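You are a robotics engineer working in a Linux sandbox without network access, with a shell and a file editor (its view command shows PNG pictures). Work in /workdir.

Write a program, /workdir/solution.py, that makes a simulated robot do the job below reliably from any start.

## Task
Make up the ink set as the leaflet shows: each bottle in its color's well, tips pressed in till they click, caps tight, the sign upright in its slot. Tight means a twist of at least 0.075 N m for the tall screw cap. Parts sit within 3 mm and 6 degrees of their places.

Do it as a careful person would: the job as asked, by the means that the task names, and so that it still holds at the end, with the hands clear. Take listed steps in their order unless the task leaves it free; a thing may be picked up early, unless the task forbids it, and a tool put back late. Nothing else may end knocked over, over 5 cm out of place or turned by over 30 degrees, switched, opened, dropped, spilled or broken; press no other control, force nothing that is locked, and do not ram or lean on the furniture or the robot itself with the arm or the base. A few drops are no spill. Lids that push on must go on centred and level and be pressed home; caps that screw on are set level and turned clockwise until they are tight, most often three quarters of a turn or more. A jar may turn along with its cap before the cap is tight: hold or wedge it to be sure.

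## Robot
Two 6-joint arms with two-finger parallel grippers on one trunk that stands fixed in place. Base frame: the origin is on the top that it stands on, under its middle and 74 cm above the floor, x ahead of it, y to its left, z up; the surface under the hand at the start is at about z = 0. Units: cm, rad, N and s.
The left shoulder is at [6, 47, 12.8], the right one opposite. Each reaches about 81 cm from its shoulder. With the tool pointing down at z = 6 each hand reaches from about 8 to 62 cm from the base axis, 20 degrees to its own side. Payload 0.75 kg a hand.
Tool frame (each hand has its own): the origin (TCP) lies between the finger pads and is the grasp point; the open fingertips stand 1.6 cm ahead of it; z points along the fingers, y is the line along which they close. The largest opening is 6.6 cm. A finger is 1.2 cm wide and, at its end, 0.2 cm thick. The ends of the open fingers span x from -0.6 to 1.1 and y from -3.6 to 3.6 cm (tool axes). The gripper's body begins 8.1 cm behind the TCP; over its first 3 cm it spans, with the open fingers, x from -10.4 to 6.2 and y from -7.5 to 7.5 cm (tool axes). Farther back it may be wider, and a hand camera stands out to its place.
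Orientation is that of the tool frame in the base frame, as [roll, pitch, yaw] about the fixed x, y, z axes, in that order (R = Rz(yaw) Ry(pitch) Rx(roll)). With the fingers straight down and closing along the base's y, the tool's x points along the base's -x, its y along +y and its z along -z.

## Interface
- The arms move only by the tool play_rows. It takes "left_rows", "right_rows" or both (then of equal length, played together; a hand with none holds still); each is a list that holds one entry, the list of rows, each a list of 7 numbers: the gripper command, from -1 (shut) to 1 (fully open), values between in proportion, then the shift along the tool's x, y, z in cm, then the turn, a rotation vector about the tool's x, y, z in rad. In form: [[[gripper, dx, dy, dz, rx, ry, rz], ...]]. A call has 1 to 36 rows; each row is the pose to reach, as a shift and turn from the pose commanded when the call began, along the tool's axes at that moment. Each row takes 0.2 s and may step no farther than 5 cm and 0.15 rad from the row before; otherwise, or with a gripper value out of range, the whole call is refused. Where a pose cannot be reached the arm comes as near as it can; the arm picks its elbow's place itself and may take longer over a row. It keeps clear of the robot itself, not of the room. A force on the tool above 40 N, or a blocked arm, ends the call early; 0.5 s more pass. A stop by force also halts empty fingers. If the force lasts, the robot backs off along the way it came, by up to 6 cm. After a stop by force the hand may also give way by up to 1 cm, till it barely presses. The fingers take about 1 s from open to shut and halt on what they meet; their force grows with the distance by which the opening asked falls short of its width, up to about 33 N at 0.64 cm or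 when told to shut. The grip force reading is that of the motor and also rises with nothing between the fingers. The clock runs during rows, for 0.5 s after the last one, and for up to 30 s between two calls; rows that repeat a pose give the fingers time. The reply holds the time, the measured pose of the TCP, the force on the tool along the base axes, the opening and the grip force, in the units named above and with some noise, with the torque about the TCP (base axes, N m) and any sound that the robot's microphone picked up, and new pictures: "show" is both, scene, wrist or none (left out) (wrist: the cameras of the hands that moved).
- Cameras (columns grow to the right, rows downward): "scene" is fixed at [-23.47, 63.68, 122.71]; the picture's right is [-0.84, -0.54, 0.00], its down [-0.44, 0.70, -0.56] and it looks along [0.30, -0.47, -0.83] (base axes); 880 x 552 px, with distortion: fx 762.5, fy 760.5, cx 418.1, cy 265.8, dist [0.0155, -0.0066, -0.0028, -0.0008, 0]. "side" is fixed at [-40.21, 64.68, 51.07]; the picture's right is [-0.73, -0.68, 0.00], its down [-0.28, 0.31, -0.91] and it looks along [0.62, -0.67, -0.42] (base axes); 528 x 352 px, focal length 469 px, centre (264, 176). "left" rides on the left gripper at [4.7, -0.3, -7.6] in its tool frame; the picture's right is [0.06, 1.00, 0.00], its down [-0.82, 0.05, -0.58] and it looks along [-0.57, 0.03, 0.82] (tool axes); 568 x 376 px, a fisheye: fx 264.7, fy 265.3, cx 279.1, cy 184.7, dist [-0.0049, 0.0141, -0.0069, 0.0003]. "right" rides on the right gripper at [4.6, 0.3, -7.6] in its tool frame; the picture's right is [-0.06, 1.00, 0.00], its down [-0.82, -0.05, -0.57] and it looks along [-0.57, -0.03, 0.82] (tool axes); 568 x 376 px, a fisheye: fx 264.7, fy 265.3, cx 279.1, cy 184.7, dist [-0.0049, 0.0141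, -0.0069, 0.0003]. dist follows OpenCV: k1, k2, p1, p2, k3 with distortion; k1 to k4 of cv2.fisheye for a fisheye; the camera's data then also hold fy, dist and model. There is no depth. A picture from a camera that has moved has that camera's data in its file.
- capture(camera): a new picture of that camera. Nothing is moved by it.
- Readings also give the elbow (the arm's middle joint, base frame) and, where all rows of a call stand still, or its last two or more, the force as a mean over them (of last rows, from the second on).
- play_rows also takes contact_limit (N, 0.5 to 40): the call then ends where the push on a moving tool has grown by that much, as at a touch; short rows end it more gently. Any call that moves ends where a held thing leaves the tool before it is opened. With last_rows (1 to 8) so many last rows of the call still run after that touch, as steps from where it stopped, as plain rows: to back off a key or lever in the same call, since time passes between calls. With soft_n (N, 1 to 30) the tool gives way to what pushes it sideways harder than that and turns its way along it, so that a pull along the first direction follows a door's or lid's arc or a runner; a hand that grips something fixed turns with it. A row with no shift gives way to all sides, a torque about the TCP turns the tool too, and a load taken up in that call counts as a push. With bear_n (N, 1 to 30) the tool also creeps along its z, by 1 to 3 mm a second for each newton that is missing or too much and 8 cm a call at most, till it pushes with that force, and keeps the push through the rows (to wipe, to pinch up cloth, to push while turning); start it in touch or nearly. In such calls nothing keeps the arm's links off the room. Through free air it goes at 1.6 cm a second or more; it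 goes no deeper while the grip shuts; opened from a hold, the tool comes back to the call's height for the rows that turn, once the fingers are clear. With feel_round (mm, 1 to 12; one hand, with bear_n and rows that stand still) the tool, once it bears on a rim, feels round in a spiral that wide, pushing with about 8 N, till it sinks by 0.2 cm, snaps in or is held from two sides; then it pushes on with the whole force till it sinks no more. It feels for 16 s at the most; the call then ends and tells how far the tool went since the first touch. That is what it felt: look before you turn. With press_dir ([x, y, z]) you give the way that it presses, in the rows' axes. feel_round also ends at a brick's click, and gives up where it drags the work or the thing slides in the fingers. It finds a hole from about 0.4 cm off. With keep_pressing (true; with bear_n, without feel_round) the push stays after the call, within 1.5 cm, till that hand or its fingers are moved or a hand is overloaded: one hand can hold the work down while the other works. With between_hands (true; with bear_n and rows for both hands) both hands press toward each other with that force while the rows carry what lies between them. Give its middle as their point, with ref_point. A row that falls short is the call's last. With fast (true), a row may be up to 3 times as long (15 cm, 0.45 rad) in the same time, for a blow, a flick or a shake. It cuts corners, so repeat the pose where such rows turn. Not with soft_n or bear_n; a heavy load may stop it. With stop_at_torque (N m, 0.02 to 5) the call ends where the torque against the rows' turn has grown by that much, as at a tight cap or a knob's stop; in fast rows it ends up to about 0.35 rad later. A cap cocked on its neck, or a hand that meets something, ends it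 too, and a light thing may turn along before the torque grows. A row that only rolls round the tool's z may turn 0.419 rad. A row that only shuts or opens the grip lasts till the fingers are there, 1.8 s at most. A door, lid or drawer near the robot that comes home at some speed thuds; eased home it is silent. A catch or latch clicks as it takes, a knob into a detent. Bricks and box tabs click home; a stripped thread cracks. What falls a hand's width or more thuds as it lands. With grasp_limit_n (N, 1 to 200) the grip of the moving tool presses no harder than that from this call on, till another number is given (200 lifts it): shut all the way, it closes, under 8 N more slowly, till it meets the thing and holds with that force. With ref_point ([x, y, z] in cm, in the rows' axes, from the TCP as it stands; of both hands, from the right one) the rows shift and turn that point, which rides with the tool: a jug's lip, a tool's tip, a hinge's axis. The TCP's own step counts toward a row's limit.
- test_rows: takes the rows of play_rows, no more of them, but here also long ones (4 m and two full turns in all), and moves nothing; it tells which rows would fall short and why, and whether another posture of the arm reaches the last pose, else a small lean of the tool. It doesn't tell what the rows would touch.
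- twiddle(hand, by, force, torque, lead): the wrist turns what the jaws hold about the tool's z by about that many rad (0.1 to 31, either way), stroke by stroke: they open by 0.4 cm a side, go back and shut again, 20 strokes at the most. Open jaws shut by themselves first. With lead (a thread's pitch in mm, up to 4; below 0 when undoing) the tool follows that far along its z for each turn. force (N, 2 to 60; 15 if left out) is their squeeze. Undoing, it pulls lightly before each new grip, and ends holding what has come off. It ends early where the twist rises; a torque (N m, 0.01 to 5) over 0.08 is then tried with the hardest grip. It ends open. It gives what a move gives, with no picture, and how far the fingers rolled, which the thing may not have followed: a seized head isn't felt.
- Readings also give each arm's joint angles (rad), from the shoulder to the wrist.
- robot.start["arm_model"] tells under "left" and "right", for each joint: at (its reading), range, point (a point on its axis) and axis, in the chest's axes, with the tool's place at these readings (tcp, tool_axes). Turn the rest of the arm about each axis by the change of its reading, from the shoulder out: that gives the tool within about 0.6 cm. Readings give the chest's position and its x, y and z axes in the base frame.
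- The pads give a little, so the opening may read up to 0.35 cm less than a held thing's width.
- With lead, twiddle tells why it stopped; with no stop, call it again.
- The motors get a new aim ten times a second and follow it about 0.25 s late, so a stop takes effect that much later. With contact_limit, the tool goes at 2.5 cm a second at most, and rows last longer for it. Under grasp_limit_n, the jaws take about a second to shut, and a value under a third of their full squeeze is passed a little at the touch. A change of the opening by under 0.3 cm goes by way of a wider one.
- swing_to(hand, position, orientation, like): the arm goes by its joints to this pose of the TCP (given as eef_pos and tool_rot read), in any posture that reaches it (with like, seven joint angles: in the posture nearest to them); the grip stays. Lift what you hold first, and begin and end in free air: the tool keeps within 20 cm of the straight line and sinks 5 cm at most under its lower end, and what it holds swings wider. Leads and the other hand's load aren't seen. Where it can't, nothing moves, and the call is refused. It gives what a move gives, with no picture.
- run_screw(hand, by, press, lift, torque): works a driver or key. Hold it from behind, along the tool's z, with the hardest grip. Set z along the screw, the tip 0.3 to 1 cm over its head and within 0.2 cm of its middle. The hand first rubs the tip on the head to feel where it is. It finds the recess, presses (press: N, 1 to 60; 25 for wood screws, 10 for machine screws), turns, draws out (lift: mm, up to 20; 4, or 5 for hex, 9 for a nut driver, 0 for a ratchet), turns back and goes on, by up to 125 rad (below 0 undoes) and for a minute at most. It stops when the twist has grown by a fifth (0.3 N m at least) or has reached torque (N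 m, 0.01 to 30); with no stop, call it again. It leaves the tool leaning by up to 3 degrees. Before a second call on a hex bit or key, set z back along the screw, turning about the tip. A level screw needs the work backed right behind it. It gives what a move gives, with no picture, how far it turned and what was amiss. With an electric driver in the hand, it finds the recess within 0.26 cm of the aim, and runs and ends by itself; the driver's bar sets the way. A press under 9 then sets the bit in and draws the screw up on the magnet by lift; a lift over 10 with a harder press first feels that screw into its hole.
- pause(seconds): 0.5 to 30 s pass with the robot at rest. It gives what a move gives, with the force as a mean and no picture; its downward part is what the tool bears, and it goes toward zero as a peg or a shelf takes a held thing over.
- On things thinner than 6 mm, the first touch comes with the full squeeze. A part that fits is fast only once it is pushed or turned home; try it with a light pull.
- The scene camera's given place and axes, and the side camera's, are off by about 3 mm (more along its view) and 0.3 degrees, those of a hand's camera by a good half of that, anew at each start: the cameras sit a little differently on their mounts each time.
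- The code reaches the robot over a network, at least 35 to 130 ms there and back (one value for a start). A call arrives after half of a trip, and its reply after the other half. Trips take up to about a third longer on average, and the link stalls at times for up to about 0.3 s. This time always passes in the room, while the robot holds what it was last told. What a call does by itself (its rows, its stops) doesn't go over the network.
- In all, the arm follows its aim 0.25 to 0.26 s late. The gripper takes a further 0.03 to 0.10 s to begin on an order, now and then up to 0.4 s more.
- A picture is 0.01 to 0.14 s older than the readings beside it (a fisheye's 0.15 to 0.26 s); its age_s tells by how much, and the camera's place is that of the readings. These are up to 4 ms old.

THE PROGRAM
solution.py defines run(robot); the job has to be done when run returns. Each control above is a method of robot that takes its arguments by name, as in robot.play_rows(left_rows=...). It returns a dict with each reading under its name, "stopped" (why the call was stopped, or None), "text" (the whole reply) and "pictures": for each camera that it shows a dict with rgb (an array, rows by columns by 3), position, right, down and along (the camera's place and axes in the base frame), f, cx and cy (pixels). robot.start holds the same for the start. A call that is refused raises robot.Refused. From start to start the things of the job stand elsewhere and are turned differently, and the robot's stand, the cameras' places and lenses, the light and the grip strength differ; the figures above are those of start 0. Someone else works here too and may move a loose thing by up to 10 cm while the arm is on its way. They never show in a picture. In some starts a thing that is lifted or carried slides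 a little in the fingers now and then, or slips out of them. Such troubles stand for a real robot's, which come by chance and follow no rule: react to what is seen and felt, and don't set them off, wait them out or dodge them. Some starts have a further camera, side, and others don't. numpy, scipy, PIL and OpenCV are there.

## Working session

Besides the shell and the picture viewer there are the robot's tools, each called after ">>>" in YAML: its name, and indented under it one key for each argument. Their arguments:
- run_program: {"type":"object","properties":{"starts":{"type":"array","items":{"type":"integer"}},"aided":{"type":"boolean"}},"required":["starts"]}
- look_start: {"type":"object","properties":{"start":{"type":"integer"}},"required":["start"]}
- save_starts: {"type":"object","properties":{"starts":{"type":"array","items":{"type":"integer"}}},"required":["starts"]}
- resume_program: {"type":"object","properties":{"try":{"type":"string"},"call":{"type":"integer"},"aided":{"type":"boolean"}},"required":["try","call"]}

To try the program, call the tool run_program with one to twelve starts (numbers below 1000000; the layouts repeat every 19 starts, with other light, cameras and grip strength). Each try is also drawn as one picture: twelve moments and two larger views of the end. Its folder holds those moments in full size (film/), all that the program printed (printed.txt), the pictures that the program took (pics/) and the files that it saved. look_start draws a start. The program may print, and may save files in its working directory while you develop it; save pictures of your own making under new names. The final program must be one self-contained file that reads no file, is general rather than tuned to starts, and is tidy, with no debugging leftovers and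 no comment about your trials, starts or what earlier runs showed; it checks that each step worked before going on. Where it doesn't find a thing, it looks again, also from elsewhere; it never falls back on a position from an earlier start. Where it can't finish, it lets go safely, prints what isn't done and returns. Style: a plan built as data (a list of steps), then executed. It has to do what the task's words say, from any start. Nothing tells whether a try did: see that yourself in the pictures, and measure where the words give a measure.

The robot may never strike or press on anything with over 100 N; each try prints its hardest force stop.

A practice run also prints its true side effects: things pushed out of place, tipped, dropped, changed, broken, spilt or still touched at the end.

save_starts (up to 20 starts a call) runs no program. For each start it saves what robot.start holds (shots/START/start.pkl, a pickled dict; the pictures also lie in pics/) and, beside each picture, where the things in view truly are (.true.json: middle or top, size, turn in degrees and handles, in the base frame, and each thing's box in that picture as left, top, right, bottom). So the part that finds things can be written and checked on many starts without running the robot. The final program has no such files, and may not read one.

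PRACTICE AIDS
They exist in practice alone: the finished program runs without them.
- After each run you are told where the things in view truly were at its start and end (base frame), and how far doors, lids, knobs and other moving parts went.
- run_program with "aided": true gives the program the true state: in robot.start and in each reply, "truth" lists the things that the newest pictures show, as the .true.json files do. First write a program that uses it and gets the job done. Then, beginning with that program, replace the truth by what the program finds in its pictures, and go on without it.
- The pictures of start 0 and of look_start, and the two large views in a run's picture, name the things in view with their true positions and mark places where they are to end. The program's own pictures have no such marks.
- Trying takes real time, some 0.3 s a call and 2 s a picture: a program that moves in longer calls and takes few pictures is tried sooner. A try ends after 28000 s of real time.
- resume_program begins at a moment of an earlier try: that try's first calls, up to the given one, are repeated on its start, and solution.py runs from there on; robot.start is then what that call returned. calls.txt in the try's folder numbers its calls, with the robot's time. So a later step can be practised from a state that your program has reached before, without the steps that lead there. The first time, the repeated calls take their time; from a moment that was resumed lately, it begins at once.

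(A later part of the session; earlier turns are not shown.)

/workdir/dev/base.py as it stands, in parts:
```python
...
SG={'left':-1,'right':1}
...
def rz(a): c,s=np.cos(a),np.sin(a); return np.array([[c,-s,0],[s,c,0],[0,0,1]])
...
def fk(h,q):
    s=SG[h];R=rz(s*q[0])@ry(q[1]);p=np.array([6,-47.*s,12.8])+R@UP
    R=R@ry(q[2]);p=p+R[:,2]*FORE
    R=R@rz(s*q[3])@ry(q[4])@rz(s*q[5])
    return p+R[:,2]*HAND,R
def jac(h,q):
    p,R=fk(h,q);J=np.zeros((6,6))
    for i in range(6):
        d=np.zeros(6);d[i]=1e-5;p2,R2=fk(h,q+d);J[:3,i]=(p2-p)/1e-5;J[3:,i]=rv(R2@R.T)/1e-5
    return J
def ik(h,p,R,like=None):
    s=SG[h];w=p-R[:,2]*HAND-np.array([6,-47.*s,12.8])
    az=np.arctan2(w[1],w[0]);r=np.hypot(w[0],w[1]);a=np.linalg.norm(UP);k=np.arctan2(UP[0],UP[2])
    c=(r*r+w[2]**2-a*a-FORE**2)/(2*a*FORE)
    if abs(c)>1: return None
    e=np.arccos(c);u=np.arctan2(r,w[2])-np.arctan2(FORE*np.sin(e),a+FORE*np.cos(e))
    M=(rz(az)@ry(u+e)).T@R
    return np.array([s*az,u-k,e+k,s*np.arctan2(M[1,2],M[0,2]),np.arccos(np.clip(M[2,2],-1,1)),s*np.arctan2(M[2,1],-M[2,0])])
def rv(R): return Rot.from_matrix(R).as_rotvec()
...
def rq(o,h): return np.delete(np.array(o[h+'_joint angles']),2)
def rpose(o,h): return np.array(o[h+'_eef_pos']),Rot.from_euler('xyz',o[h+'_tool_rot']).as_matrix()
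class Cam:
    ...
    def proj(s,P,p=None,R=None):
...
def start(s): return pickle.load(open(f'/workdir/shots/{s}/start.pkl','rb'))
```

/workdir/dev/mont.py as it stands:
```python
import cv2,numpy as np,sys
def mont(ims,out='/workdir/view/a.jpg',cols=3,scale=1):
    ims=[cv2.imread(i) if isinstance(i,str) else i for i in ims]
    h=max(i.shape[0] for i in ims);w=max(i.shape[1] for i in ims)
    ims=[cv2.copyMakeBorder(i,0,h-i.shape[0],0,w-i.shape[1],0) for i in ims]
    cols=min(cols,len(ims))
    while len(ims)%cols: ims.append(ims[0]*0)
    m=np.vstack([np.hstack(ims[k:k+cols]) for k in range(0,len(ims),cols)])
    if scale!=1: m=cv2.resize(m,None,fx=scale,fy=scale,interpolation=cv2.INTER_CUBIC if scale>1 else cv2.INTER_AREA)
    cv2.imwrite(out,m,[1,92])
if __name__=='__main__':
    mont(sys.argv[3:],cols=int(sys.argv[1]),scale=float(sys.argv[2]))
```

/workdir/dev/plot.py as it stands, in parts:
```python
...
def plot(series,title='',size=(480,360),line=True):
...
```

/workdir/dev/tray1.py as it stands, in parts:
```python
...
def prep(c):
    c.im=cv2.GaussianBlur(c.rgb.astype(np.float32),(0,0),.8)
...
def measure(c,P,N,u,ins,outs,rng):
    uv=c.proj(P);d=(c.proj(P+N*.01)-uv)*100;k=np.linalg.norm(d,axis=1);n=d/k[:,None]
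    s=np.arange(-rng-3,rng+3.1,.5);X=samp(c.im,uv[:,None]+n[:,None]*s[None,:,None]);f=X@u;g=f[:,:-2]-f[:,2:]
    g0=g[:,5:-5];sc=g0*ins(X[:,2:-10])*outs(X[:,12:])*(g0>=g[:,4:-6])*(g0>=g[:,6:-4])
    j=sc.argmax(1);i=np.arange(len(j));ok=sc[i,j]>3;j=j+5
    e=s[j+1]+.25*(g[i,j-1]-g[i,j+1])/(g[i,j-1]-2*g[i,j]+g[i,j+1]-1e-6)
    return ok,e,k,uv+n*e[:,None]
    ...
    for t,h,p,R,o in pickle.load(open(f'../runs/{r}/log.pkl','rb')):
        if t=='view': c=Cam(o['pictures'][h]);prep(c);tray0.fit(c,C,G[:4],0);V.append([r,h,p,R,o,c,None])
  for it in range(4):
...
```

View /workdir/view/a.jpg

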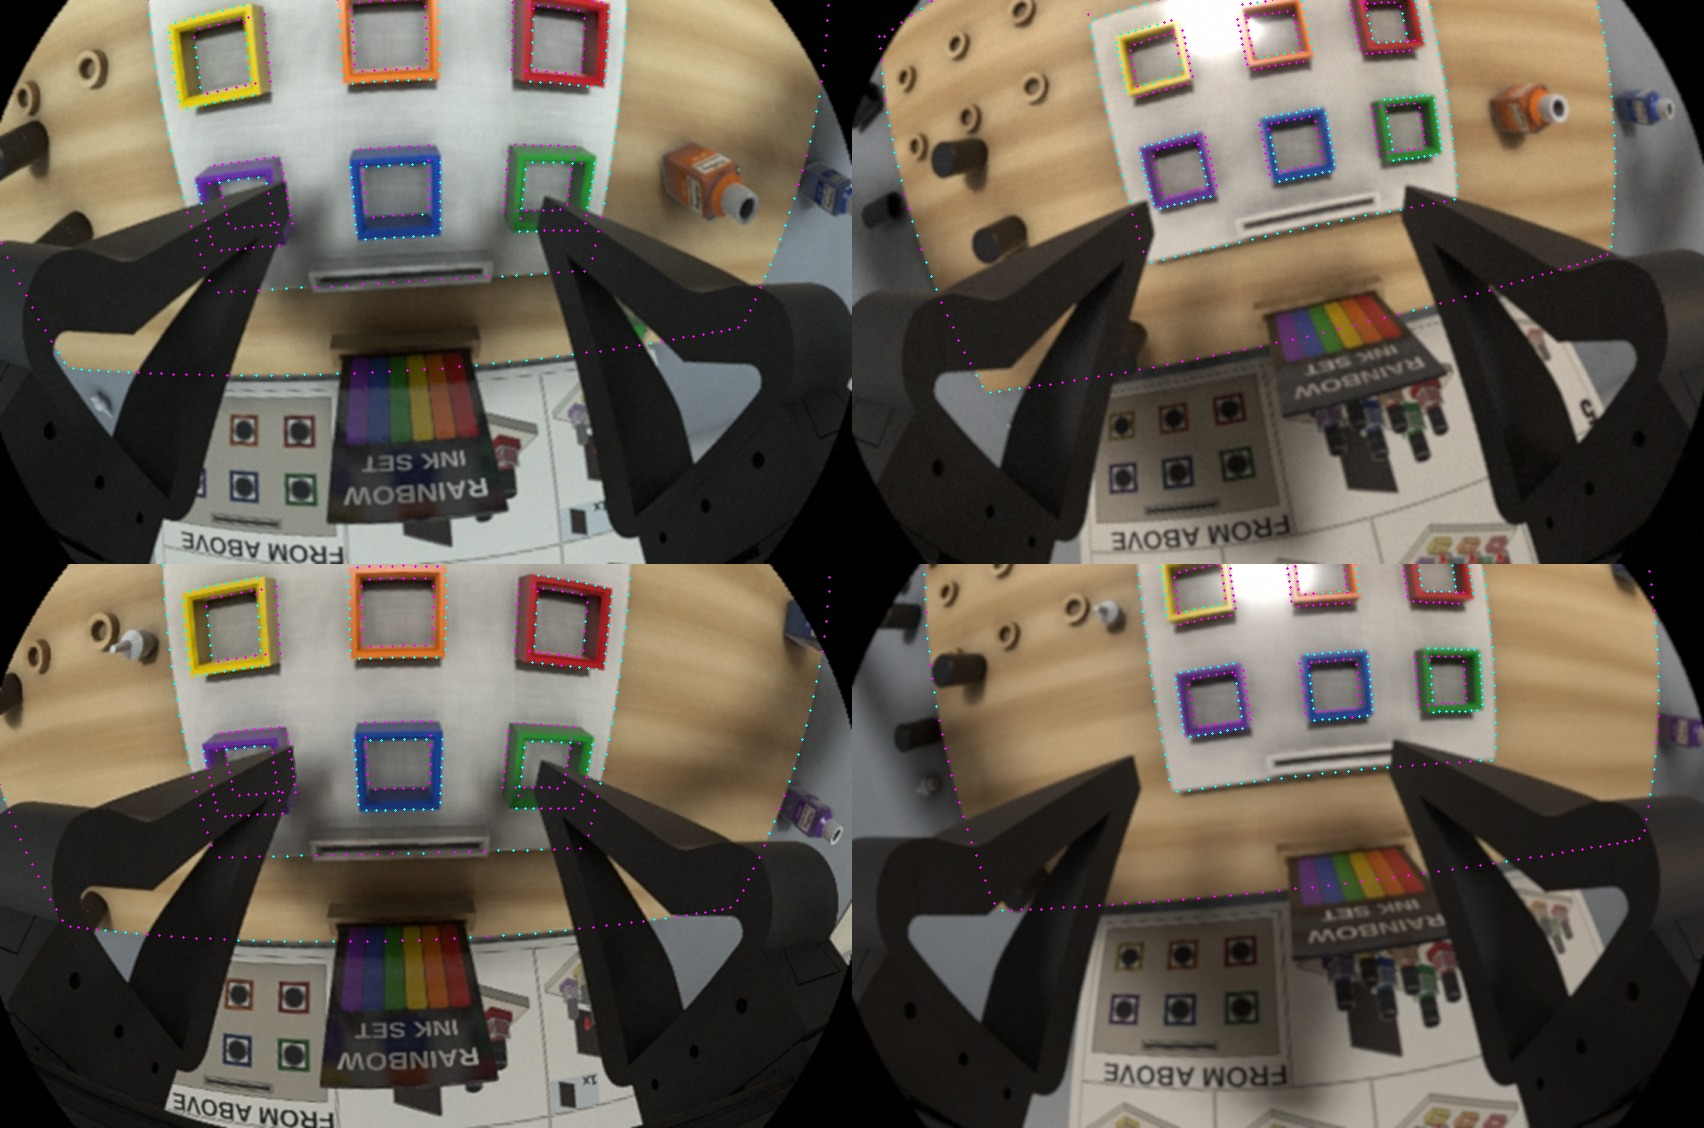

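```bash
cd /workdir/dev; sed -i 's/^G0=.*/G0=np.array([1.85,1.5,3.05,4.65,8.69,7.34,10.68,10.68,17.42,16.3,31.27,31.27,1.2,6.8,7.])/; s/tray0.fit(c,C,G\[:4\],0);/tray0.fit(c,C,[1.9,1.52,3.2,4.6],0);/' tray1.py; python3 tray1.py | tail -1; python3 -c "
from base import *
V=pickle.load(open('poses.pkl','rb'));last=None
for r,h,pc,Rc,o,p0,R0,p,R,cov,res in V[:48]:
    pm,Rm=rpose(o,h);D=R@R0.T;q=ik(h,pm,Rm);A=rz(SG[h]*q[0]);dp=p+D@(pm-p0)-pm
    dq=np.linalg.solve(jac(h,q),np.r_[dp,rv(D)])
    print(h[0],q.round(1),''.join('+-'[int(x<0)] for x in q-(q if last is None else last)),(A.T@dp).round(2),np.degrees(A.T@rv(D)).round(1),(dq*1000).round().astype(int),round(res,2));last=q
"
```

```text
[ 1.851  1.491  3.11   4.679  8.693  7.343 10.685 10.685 17.424 16.295 31.265 31.279  1.2    6.804  7.   ] 0.16791806044580773
l [ 0.9  0.7  0.7  0.2  1.6 -0. ] ++++++ [ 0.81  0.14 -0.32] [ 0.8 -1.9 -0.3] [  3  11 -11 -15 -31 -12] 0.19
l [ 1.2  0.7  0.6 -0.1  1.8 -0.8] ++--+- [ 0.95  0.09 -0.14] [ 0.9 -1.7 -0.7] [  4  25 -40 -15 -15 -10] 0.12
l [ 1.1  0.7  0.8 -0.1  1.7  1. ] --++-+ [ 0.69  0.16 -0.16] [ 1.2 -1.9 -1. ] [  5  -1   5 -21 -39 -10] 0.15
l [0.9 0.6 1.  0.4 1.6 1.2] --++-+ [ 0.57  0.14 -0.42] [ 1.1 -1.9 -0.1] [  4  -1  11 -19 -40 -15] 0.16
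l [ 1.2  0.5  1.3 -0.1  1.3 -0.6] +-+--- [ 0.9   0.03 -0.02] [ 1.  -1.8 -1.1] [  6  10 -11 -18 -31  -9] 0.15
l [1.1 0.7 0.8 0.  1.7 1. ] -+-+++ [ 0.64  0.19 -0.26] [ 1.1 -2.  -0.8] [  4  -3  12 -21 -43 -12] 0.16
l [ 1.1  0.7  0.8  0.   1.7 -1. ] --++-- [ 0.93 -0.02 -0.18] [ 0.8 -1.6 -0.7] [  6  20 -30 -14 -18  -9] 0.16
l [1.  0.7 0.6 0.1 1.8 0.5] -+-+++ [ 0.72  0.19 -0.28] [ 1.  -2.  -0.5] [  3  -2  11 -18 -43 -14] 0.16
l [0.9 0.7 0.7 0.3 1.9 0.8] -+++++ [ 0.68  0.15 -0.43] [ 0.8 -1.9 -0.2] [  2  -2  13 -18 -43 -17] 0.15
l [ 0.9  0.5  1.2  0.3  1.4 -0. ] +-++-- [ 0.77  0.15 -0.37] [ 0.9 -1.9 -0.4] [  3   8  -5 -14 -35 -13] 0.27
l [ 0.9  0.7  0.7  0.2  1.8 -0.6] ++--+- [ 0.91  0.06 -0.31] [ 0.7 -1.7 -0.4] [  3  20 -28 -14 -21 -10] 0.17
l [0.9 0.7 0.8 0.3 1.7 1. ] ++++-+ [ 0.69  0.17 -0.36] [ 1.  -2.  -0.2] [  3   1   6 -19 -39 -15] 0.13
l [1.  0.7 0.6 0.1 1.8 1.1] ++--++ [ 0.66  0.17 -0.27] [ 1.  -1.9 -0.4] [  3  -6  20 -19 -47 -13] 0.14
l [ 1.3  0.7  0.8 -0.3  1.6 -0.2] +-+--- [0.91 0.09 0.04] [ 1.1 -1.6 -1.1] [  5  14 -21 -18 -25 -10] 0.11
l [0.9 0.6 0.9 0.3 1.7 0.7] --++++ [ 0.67  0.16 -0.42] [ 1.  -2.  -0.4] [  3   1   7 -19 -40 -15] 0.18
l [ 1.   0.6  1.   0.1  1.5 -0.1] +++--- [ 0.89  0.12 -0.14] [ 0.9 -2.  -0.7] [  4  10 -14 -16 -30 -10] 0.24
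l [ 1.2  0.8  0.5 -0.2  1.8 -0. ] ++--++ [ 0.85  0.15 -0.03] [ 1.1 -1.7 -1. ] [  4  15 -24 -17 -24 -12] 0.11
l [ 1.3  0.5  1.  -0.3  1.7 -0.7] +-+--- [ 0.95  0.12 -0.15] [ 1.1 -1.7 -1.1] [  5  12 -13 -18 -32  -7] 0.15
l [ 0.9  0.5  0.9  0.3  1.7 -0.2] -+-+++ [ 0.86  0.12 -0.43] [ 0.8 -1.9 -0.1] [  3  10  -6 -15 -35 -12] 0.17
l [ 1.4  0.5  1.  -0.4  1.6 -1. ] +++--- [ 1.   -0.01 -0.02] [ 1.  -1.4 -1.4] [  6  16 -20 -17 -26 -10] 0.13
l [ 1.1  0.7  0.7  0.1  1.8 -0.5] -+-+++ [ 0.9   0.1  -0.24] [ 0.9 -1.8 -0.5] [  4  16 -21 -16 -25 -10] 0.13
l [1.  0.2 1.5 0.1 1.2 1.2] --++-+ [ 0.56  0.14 -0.17] [ 1.3 -2.  -1.1] [  5  -1  12 -18 -44 -18] 0.19
l [ 1.3  0.6  0.9 -0.2  1.7 -1.1] ++--+- [ 0.91  0.02 -0.12] [ 1.  -1.6 -0.9] [  6  14 -17 -16 -26  -6] 0.14
l [1.1 0.6 1.  0.  1.5 0.8] -+++-+ [ 0.7   0.2  -0.17] [ 1.2 -2.  -0.9] [  4   1   5 -20 -40 -11] 0.18
r [ 1.2  0.8  0.7 -0.1  1.7  0.4] ++--+- [0.86 0.42 0.1 ] [ 3.5 -4.6 -2.2] [ -15  -42   67   65 -101   44] 0.2
r [1.  0.8 0.6 0.1 1.8 0.7] -+-+++ [0.76 0.37 0.21] [ 3.6 -4.2 -3. ] [ -17  -56   97   64 -117   34] 0.13
r [1.  0.8 0.5 0.3 1.8 1.2] -+-+++ [0.7  0.37 0.43] [ 3.7 -3.6 -3.5] [ -17  -75  135   59 -133   20] 0.15
r [ 1.1  0.7  0.9 -0.   1.7  1. ] +-+--- [0.87 0.54 0.15] [ 3.3 -4.4 -2.9] [-13 -32  45  61 -89  41] 0.18
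r [ 1.2  0.7  0.9 -0.1  1.7 -0. ] ++--+- [0.98 0.51 0.08] [ 3.6 -4.6 -2.4] [-15 -27  36  65 -86  40] 0.19
r [0.9 0.8 0.5 0.2 2.  1.1] -+-+++ [0.58 0.37 0.17] [ 3.5 -3.8 -3.1] [ -18  -89  165   58 -149   20] 0.15
r [ 1.1  0.7  0.5 -0.1  1.9  0.4] +-+--- [0.83 0.45 0.1 ] [ 3.3 -4.5 -2.1] [ -14  -54   91   66 -112   46] 0.19
r [ 0.9  0.7  0.7  0.3  1.8 -0.3] --++-- [0.92 0.24 0.36] [ 3.8 -3.6 -3.5] [ -20  -39   68   64 -102   23] 0.22
r [ 1.2  0.4  1.4 -0.2  1.3 -0.5] +-+--- [1.   0.63 0.29] [ 4.  -4.7 -2.5] [-13 -15  11  62 -71  39] 0.19
r [ 1.2  0.8  0.6 -0.2  1.9  0.7] -+-+++ [ 0.8   0.44 -0.08] [ 3.2 -4.7 -1.6] [ -13  -50   82   67 -106   51] 0.21
r [ 1.3  0.7  0.8 -0.4  1.7 -0.3] +-+--- [ 1.    0.46 -0.07] [ 3.5 -4.7 -1.3] [-13 -19  21  64 -74  43] 0.19
r [ 1.1  0.7  0.9 -0.   1.7 -1. ] -++++- [1.06 0.53 0.21] [ 3.9 -4.2 -2.7] [-16 -20  25  69 -78  37] 0.22
r [ 1.2  0.5  1.  -0.2  1.5 -1. ] +-+--- [1.05 0.6  0.13] [ 3.9 -4.5 -2. ] [-13 -15  14  66 -71  39] 0.16
r [ 1.2  0.7  0.9 -0.3  1.6  0.4] -+--++ [0.87 0.48 0.01] [ 3.6 -4.7 -1.8] [-14 -28  38  63 -84  42] 0.19
r [1.1 0.7 0.8 0.  1.7 0.6] -+-+++ [0.87 0.46 0.33] [ 3.6 -4.3 -3. ] [-15 -37  56  63 -97  38] 0.17
r [ 1.3  0.6  1.  -0.2  1.6 -0.3] +-+--- [1.06 0.57 0.08] [ 3.6 -4.7 -2.3] [-13 -17  17  63 -74  42] 0.2
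r [ 1.1  0.7  0.8 -0.1  1.7  0.6] -+-+++ [0.83 0.46 0.08] [ 3.5 -4.6 -2.1] [-14 -39  60  64 -97  44] 0.17
r [ 1.   0.7  0.7  0.1  1.8 -0.1] ---++- [0.92 0.42 0.27] [ 3.8 -4.1 -2.8] [-18 -37  59  67 -98  33] 0.15
r [1.  0.6 0.9 0.  1.6 1.2] --+--+ [0.78 0.44 0.27] [ 3.6 -4.2 -3. ] [-16 -37  56  63 -94  38] 0.16
r [0.8 0.6 0.9 0.3 1.7 0.1] --+++- [0.84 0.3  0.36] [ 3.8 -3.4 -4.2] [ -20  -38   65   65 -101   24] 0.22
r [1.  0.6 0.8 0.1 1.6 1.2] ++---+ [0.79 0.42 0.45] [ 3.7 -4.  -3.3] [-16 -38  60  62 -97  35] 0.16
r [ 1.4  0.6  1.1 -0.3  1.5 -0.8] +-+--- [ 1.09  0.63 -0.1 ] [ 3.7 -4.7 -1.8] [-11 -11   7  64 -68  42] 0.16
r [0.9 0.7 0.8 0.2 1.6 0.5] -+-+++ [0.87 0.33 0.48] [ 3.7 -4.  -3.5] [ -17  -42   68   64 -104   24] 0.15
r [1.  0.3 1.4 0.2 1.2 1.1] +-+--+ [0.9  0.33 0.73] [ 3.6 -4.1 -4.1] [-13 -26  33  59 -86  35] 0.18
```

```bash
cd /workdir/dev; cat > kinfit.py <<'E'
from base import *
V=pickle.load(open('poses.pkl','rb'))
def skew(v): return np.array([[0,-v[2],v[1]],[v[2],0,-v[0]],[-v[1],v[0],0]])
def design(h,q,mode):
    p,R=fk(h,q);J=jac(h,q);Z=np.zeros((3,3))
    A=[J,np.vstack([R,Z]),np.vstack([Z,R]),np.vstack([np.eye(3),Z])];pr=[.01]*3+[.06]*3+[1.]*3+[.003]*3+[.3,.3,.2]
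    if mode:
        com=R@[-2,0,-11];tau=-(J[:3]+np.cross(J[3:].T,com).T)[2]/30
        A.append((J*tau)[:,1:]);pr+=[.02,.02,.1,.1,.1]
    return np.hstack(A),np.array(pr)
for r in ('004_start0','004_start9'):
  for hh in SG:
   for mode in (0,1):
    As=[];bs=[]
    for rr,h,pc,Rc,o,p0,R0,p,R,cov,res in V:
        if rr!=r or h!=hh: continue
        pm,Rm=rpose(o,h);D=R@R0.T;q=ik(h,pm,Rm);dp=p+D@(pm-p0)-pm
        A,pr=design(h,q,mode);As.append(A);bs.append(np.r_[dp,rv(D)])
    w=1/np.array([.03]*3+[.002]*3);As=np.array(As);bs=np.array(bs)
    x=np.linalg.lstsq(np.vstack([(As*w[:,None]).reshape(-1,len(pr)),np.diag(1/pr)]),np.r_[(bs*w).ravel(),pr*0],rcond=None)[0]
    e=bs-As@x;print(r,hh,(x[:6]*1000).round(),x[6:9].round(2),(x[9:12]*1000).round(),x[12:15].round(2),(x[15:]*1000).round(),'res',e[:,:3].std(0),np.degrees(e[:,3:].std(0)).round(2))
E
python3 kinfit.py
```

```text
004_start0 left [  6.  -2.  -1. -19. -28.  -8.] [-0.11  0.17 -0.13] [ 3. -2.  0.] [ 0.04 -0.17 -0.44] [] res [0.026 0.022 0.033] [0.04 0.09 0.09]
004_start0 left [  6.   6.   8. -19. -30.  -9.] [-0.09  0.16 -0.2 ] [ 3. -2.  0.] [ 0.02 -0.14 -0.4 ] [ -3.  -8. -14.  -8. -67.] res [0.025 0.022 0.031] [0.04 0.06 0.08]
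004_start0 right [-21.   4. -13.  61. -65.  32.] [-0.   -0.17 -0.08] [-3. -1.  0.] [-0.72 -0.31 -0.01] [] res [0.032 0.029 0.065] [0.08 0.12 0.11]
004_start0 right [-21.   4.  11.  61. -63.  32.] [ 0.02 -0.17 -0.19] [-3. -1.  0.] [-0.7  -0.25 -0.2 ] [ -1. -22. -11. -18.  41.] res [0.031 0.027 0.062] [0.08 0.09 0.11]
004_start9 left [ -1.   2.  -7.   7. -28.  16.] [ 0.06  0.11 -0.48] [ 1. -2. -0.] [-0.06  0.04 -0.41] [] res [0.02  0.015 0.028] [0.04 0.12 0.05]
004_start9 left [ -1.   8.   4.   7. -29.  16.] [ 0.08  0.11 -0.57] [ 1. -1. -0.] [-0.08  0.05 -0.42] [ -3. -10. -16.  -8. -62.] res [0.02  0.015 0.026] [0.05 0.09 0.04]
004_start9 right [  4.   4.  -3. -17.  20. -18.] [-0.29  0.2  -0.03] [-3. -0. -0.] [ 0.83  0.01 -0.14] [] res [0.018 0.016 0.025] [0.05 0.09 0.05]
004_start9 right [  4.  10.  -3. -16.  18. -18.] [-0.26  0.2  -0.13] [-3.  0. -0.] [ 0.81 -0.02 -0.15] [ -2.  -0. -21. -17. -36.] res [0.018 0.015 0.027] [0.03 0.05 0.05]
```

```bash
cd /workdir/dev; python3 -c "
from base import *
from plot import plot
from mont import mont
S=[[] for j in range(6)]
for r in ('004_start0','004_start9'):
  L=pickle.load(open(f'../runs/{r}/log.pkl','rb'))
  for h in SG:
    E=[(ik(h,p,R),ik(h,*rpose(o,h)),rq(o,h)) for t,hh,p,R,o in L if hh==h and t in('step','rest')]
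    E=np.array(E)*1000
    for j in range(6): S[j].append((np.arange(len(E)),E[:,1,j]-E[:,0,j]))
print(E[:,1,0]-E[0,0,0])
mont([plot(S[j],f'j{j}',(560,400)) for j in range(6)])
"
```

```text
[ -1.816   0.316   1.043   2.901   4.607   6.145  10.072  13.306  15.225  15.454  19.575  20.87   23.111  23.798  22.25   20.42   16.523  16.201  16.002  13.621  13.566   8.033   7.289   5.427
   3.009   2.73   -1.388  -5.588  -6.599  -8.979 -10.461 -12.414 -13.82  -17.032 -19.588 -19.477 -21.305 -21.578 -22.334 -20.838 -20.561 -14.438 -12.79  -12.755  -8.639  -7.402  -4.643  -3.005
  -2.599  -2.411  -2.313  -2.223]
```

View /workdir/view/a.jpg

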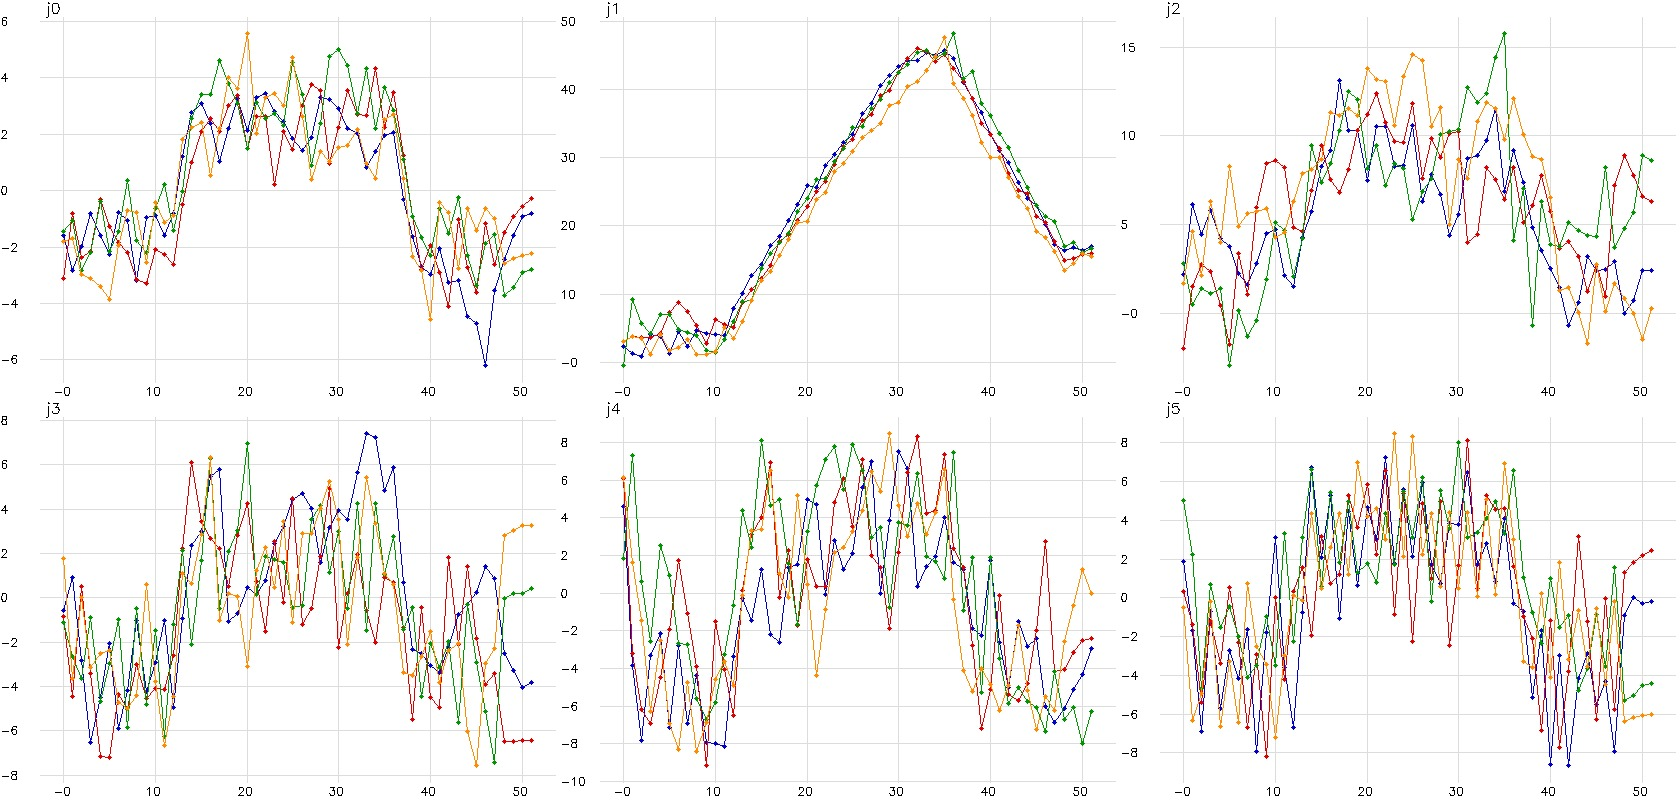

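```bash
cd /workdir/dev; python3 -c "
from base import *
from plot import plot
from mont import mont
S=[[] for j in range(6)]
for r in ('004_start0','004_start9'):
  L=pickle.load(open(f'../runs/{r}/log.pkl','rb'))
  for h in SG:
    E=[]
    for t,hh,p,R,o in L:
      if hh==h and t in('step','rest'):
        q=ik(h,*rpose(o,h));J=jac(h,q);J[:3]/=100
        E.append((ik(h,p,R)-q,-J.T@np.r_[o[h+'_wrist_force'],o[h+'_wrist_torque']]))
    E=np.array(E)
    print([np.polyfit(E[:,0,j],E[:,1,j],1).round(1).tolist() for j in range(6)])
    for j in range(6): S[j].append((np.arange(len(E)),E[:,1,j]))
mont([plot(S[j],f'tau j{j}',(480,280)) for j in range(6)],'/workdir/view/b.jpg')
ims=[]
for f in ('064','066'):
    im=cv2.imread(f'../runs/003_start8/pics/{f}_left.png');im=(np.sqrt(np.clip(im/130,0,1))*255).astype(np.uint8)[100:];ims.append(im)
mont(ims,cols=1,scale=2)
"
```

```text
[[64.9, -0.1], [63.6, 1.4], [187.8, 1.3], [32.4, -0.0], [51.1, 0.3], [3.5, 0.0]]
[[57.4, -0.0], [42.2, 0.8], [122.8, 0.9], [29.6, -0.0], [61.2, 0.2], [3.8, 0.0]]
[[74.1, 0.1], [62.9, 1.3], [161.1, 1.0], [34.9, -0.0], [153.8, 0.2], [4.7, 0.0]]
[[46.5, -0.0], [59.9, 1.1], [130.9, 0.9], [23.0, -0.0], [99.1, -0.0], [3.9, 0.0]]
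```

View /workdir/view/a.jpg

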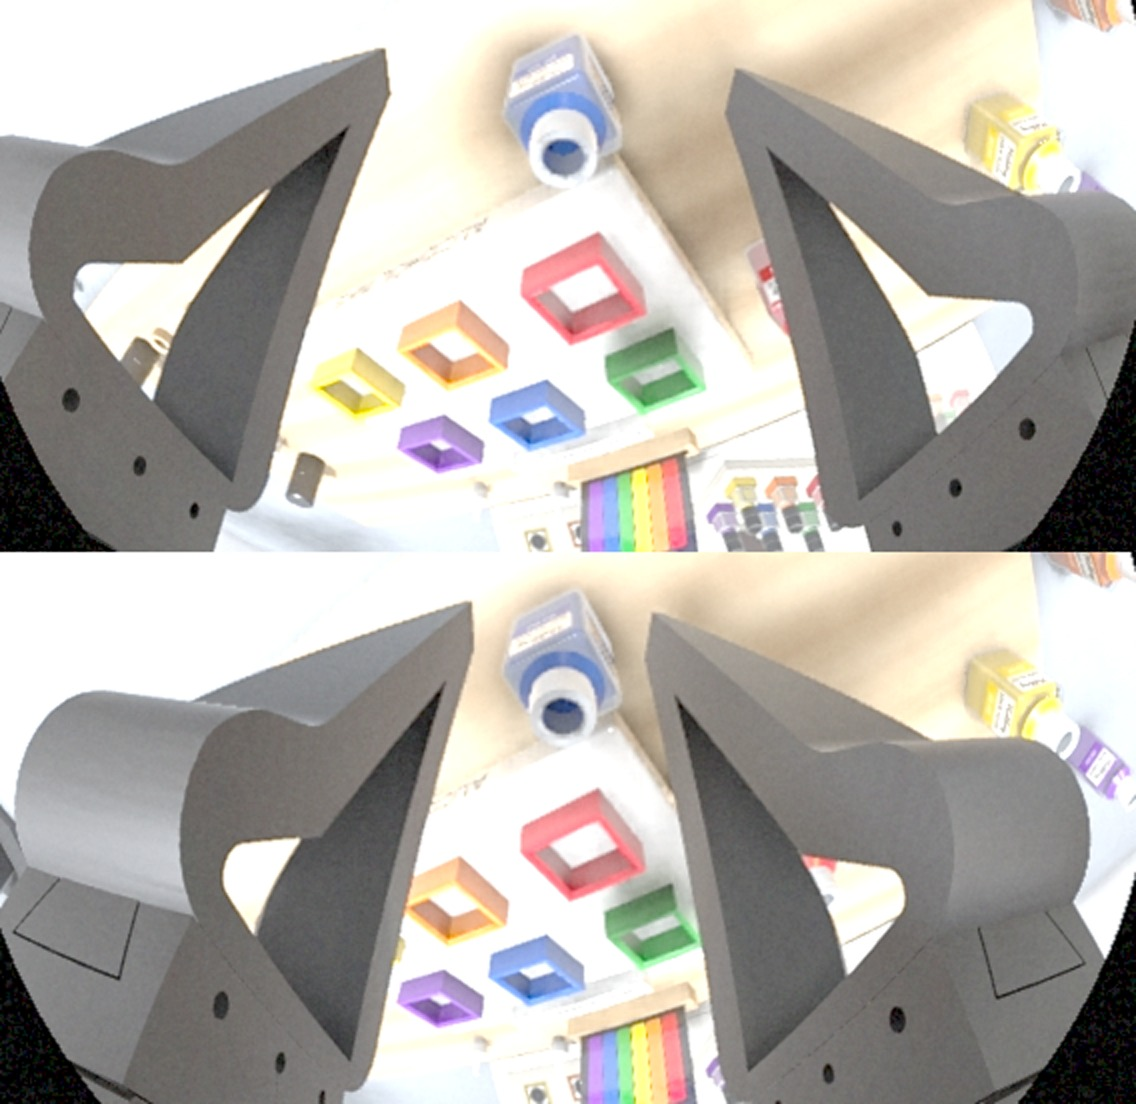

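View /workdir/view/b.jpg

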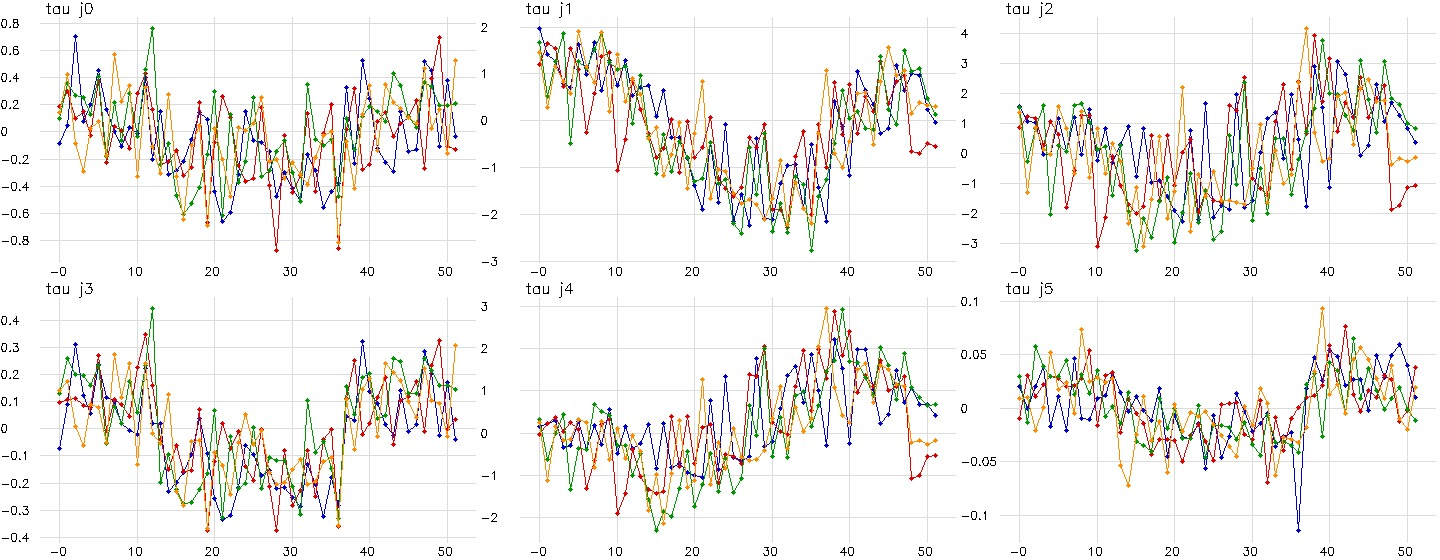

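```bash
cd /workdir/dev; python3 -c "
from base import *
from scipy.optimize import least_squares
L=pickle.load(open('../runs/003_start8/log.pkl','rb'))
o=L[-8][3];c=Cam(o['pictures']['left']);pm,Rm=rpose(o,'left');c.p=Rm.T@(c.p-pm);c.R=Rm.T@c.R
obs={'far':[(385,49),(736,69),(472,602),(652,613)],'near':[(390,92),(726,112),(473,650),(645,660)],'hole':[(350,125),(767,146),(444,682),(675,694)],'holetop':[(234,480),(860,497),(352,1058),(750,1068)],'screw':[(71,400),(1027,428),(221,1004),(898,1020)],'notch':[(180,165),(945,205),(320,726),(810,752)],'in':[(183,262),(930,294),(323,837),(803,854)]}
O=np.array(list(obs.values()),float);O[:,2:,1]-=552;O=(O-.5)/2+[0,100]
def f(x):
    P=x[3:].reshape(-1,3);U=[c.proj(np.c_[P[:,0],s*(P[:,1]+w),P[:,2]],c.p+x[:3]) for w in (3.295,1.65) for s in(-1,1)]
    return np.r_[(np.stack(U,1)-O).ravel(),x[:3]*5]
r=least_squares(f,np.r_[0,0,0,np.zeros(21)]);print(r.x[:3],dict(zip(obs,r.x[3:].reshape(-1,3).round(2).tolist())),r.fun.std())
# friction lead against posture
D=[]
for r in ('004_start0','004_start9'):
  for h in SG:
    V=np.array([(ik(h,p,R),ik(h,*rpose(o,h))) for t,hh,p,R,o in pickle.load(open(f'../runs/{r}/log.pkl','rb')) if hh==h and t in('swing',)])
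    print(V[:,0,1:3].ravel(),((V[:,1]-V[:,0])*1000).round().tolist())
"

```

```text
[ 0.     0.003 -0.   ] {'far': [1.02, -0.01, 1.22], 'near': [0.07, -0.02, 1.22], 'hole': [0.32, 0.23, -0.4], 'holetop': [-1.57, 0.72, -5.79], 'screw': [1.33, 0.81, -6.47], 'notch': [2.09, 0.53, -4.17], 'in': [1.24, 0.55, -4.66]} 0.6709695746222306
[-0.299  1.911 -0.299  1.911] [[1.0, 27.0, -3.0, 1.0, 5.0, -2.0], [5.0, 27.0, -3.0, -1.0, -3.0, 10.0]]
[-0.299  1.911 -0.299  1.911] [[4.0, 27.0, -3.0, -0.0, 6.0, 6.0], [4.0, 26.0, -2.0, 1.0, -5.0, 4.0]]
[-0.299  1.911 -0.299  1.911] [[4.0, 25.0, -1.0, -1.0, 0.0, 7.0], [5.0, 25.0, -2.0, -1.0, -5.0, 9.0]]
[-0.299  1.911 -0.299  1.911] [[5.0, 32.0, -8.0, 1.0, 9.0, 4.0], [8.0, 26.0, -3.0, -1.0, -7.0, 9.0]]
```

```bash
cd /workdir/dev; mkdir -p src; cat > src/p1_geometry.py <<'E'
"""Make up the ink set: bottles into their wells, tips clicked in, caps tightened, sign into its slot.

All poses are 4 x 4 matrices in cm.  The world frame lies on the table under the middle of the six
wells, x toward the leaflet and z up.  A part's frame lies in the middle of its foot, z along its axis.
"""
import itertools
from collections import namedtuple

import cv2
import numpy as np
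from scipy.spatial.transform import Rotation

# ---------------------------------------------------------------------------------------------
# Geometry
# ---------------------------------------------------------------------------------------------

X, Y, Z = np.eye(3)


def unit(v):
    v = np.asarray(v, float)
    return v / np.maximum(np.linalg.norm(v, axis=-1, keepdims=True), 1e-12)


def shift(x=0.0, y=0.0, z=0.0):
    pose = np.eye(4)
    pose[:3, 3] = x, y, z
    return pose


def turn(vector):
    pose = np.eye(4)
    pose[:3, :3] = cv2.Rodrigues(np.asarray(vector, float))[0]
    return pose


def rotvec(pose):
    return Rotation.from_matrix(pose[:3, :3]).as_rotvec()


def inverse(pose):
    return np.linalg.inv(pose)


def apply(pose, points):
    return np.asarray(points, float) @ pose[:3, :3].T + pose[:3, 3]


def nudged(pose, twist):
    """The pose shifted by twist[:3] and turned about its own origin by twist[3:], in world axes."""
    new = turn(twist[3:]) @ pose
    new[:3, 3] = pose[:3, 3] + twist[:3]
    return new


def twist_between(old, new):
    return np.r_[new[:3, 3] - old[:3, 3], rotvec(new[:3, :3] @ old[:3, :3].T)]


def raised(pose, height):
    return shift(z=height) @ pose


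def lean(pose):
    """Angle between a frame's z and the vertical."""
    return float(np.arccos(np.clip(pose[2, 2], -1, 1)))


def heading(vector):
    return float(np.arctan2(vector[1], vector[0]))


def wrapped(angle, period=2 * np.pi):
    return (angle + period / 2) % period - period / 2


def pose_jacobian(function, values, step=1e-5):
    """Twist of function(values) per unit of each value."""
    here = function(values)
    columns = []
    for change in np.eye(len(values)) * step:
        there = function(values + change)
        spin = there[:3, :3] @ here[:3, :3].T
        columns.append([*(there[:3, 3] - here[:3, 3]), spin[2, 1], spin[0, 2], spin[1, 0]])
    return np.array(columns).T / step


def box_corners(low, high):
    return np.array(list(itertools.product(*zip(low, high))), float)


def circle(radius, z, count=24):
    angles = np.arange(count) * 2 * np.pi / count
    return np.c_[radius * np.cos(angles), radius * np.sin(angles), np.full(count, z)]


E
cat > fingerfit.py <<'E'
from tray1 import *
from scipy.optimize import least_squares
G=np.array([[2.1,2.2,-4],[1.02,0,1.22],[.07,0,1.22],[-2.1,.7,-5.5]])
def pts(G):
    P=[];T=[];S=[]
    for s in(-1,1):
        V=(G+[0,3.295,0])*[1,s,1]
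        for i,t in enumerate((np.linspace(.35,.95,12),np.linspace(.25,.75,6),np.linspace(.05,.85,14))):
            P.append(V[i]+t[:,None]*(V[i+1]-V[i]));T.append(np.tile((V[i+1]-V[i])*s,(len(t),1)))
    return np.vstack(P),np.vstack(T)
cams=[]
for s in range(19):
  o=start(s)
  for h in SG:
    c=Cam(o['pictures'][h]);pm,Rm=rpose(o,h);c.p=Rm.T@(c.p-pm);c.R=Rm.T@c.R;c.p0=c.p.copy();prep(c);cams.append(c)
for it,rng in enumerate((12,10,6,4,3,3)):
  H=np.diag(1/np.array([1,1,.01,1,.001,1,1,.001,1,1,.3,.01])**2);b=np.zeros(12);res=[]
  for c in cams:
    P,T=pts(G);N=unit(np.cross(T,P-c.p));N*=np.sign(N[14,1])
    ok,e,k,uv=measure(c,P,N,-np.ones(3)/1.7,lambda x:x.max(-1)<95,lambda x:x.max(-1)>60,rng)
    J=np.c_[-N,np.array([((pts(G+d.reshape(4,3))[0]-P)*N).sum(1) for d in np.eye(12)]).T]*k[:,None];J=J[ok];e=e[ok];x=np.zeros(3);pr=np.eye(3)/.15**2
    for i in range(8):
        r=e-J[:,:3]@x;w=1/(1+(r/(rng/4))**2);x=np.linalg.solve(J[:,:3].T@(J[:,:3]*w[:,None])+pr,J[:,:3].T@(w*e)-pr@(c.p-c.p0))
    c.p=c.p+x;A=J.T@(J*w[:,None]);A[:3,:3]+=pr;S=A[3:,:3]@np.linalg.inv(A[:3,:3]);H+=A[3:,3:]-S@A[:3,3:];b+=J[:,3:].T@(r*w);res.append((ok.sum(),np.median(abs(r))))
  G=G+np.linalg.solve(H,b).reshape(4,3);print(G.round(3).tolist(),np.mean(res,0))
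D=np.array([c.p-c.p0 for c in cams]);print(D[::2].mean(0),D[1::2].mean(0),D.std(0));print(D[[0,1,18,19,16]])
E
python3 fingerfit.py
```

```text
[[1.885, 3.163, -4.0], [0.929, 0.0, 1.661], [-0.104, -0.0, 1.664], [-2.457, 0.612, -5.5]] [58.579  1.03 ]
[[1.721, 3.689, -4.0], [0.908, 0.0, 1.598], [-0.137, -0.0, 1.612], [-2.388, 0.552, -5.5]] [61.868  0.247]
[[1.838, 3.205, -4.0], [0.901, 0.0, 1.629], [-0.139, -0.0, 1.64], [-2.484, 0.594, -5.5]] [61.158  0.217]
[[1.868, 3.075, -4.0], [0.901, 0.0, 1.63], [-0.137, -0.0, 1.639], [-2.483, 0.594, -5.5]] [60.658  0.2  ]
[[1.904, 2.934, -4.0], [0.901, 0.0, 1.63], [-0.137, -0.0, 1.638], [-2.477, 0.591, -5.5]] [60.579  0.197]
[[1.922, 2.861, -4.0], [0.901, 0.0, 1.631], [-0.137, -0.0, 1.638], [-2.478, 0.592, -5.5]] [60.711  0.203]
[0.026 0.047 0.029] [-0.026  0.014 -0.028] [0.162 0.147 0.189]
[[-0.12   0.089  0.168]
 [-0.166 -0.186  0.122]
 [ 0.11   0.147 -0.256]
 [-0.218  0.034  0.09 ]
 [-0.131 -0.01   0.308]]
```

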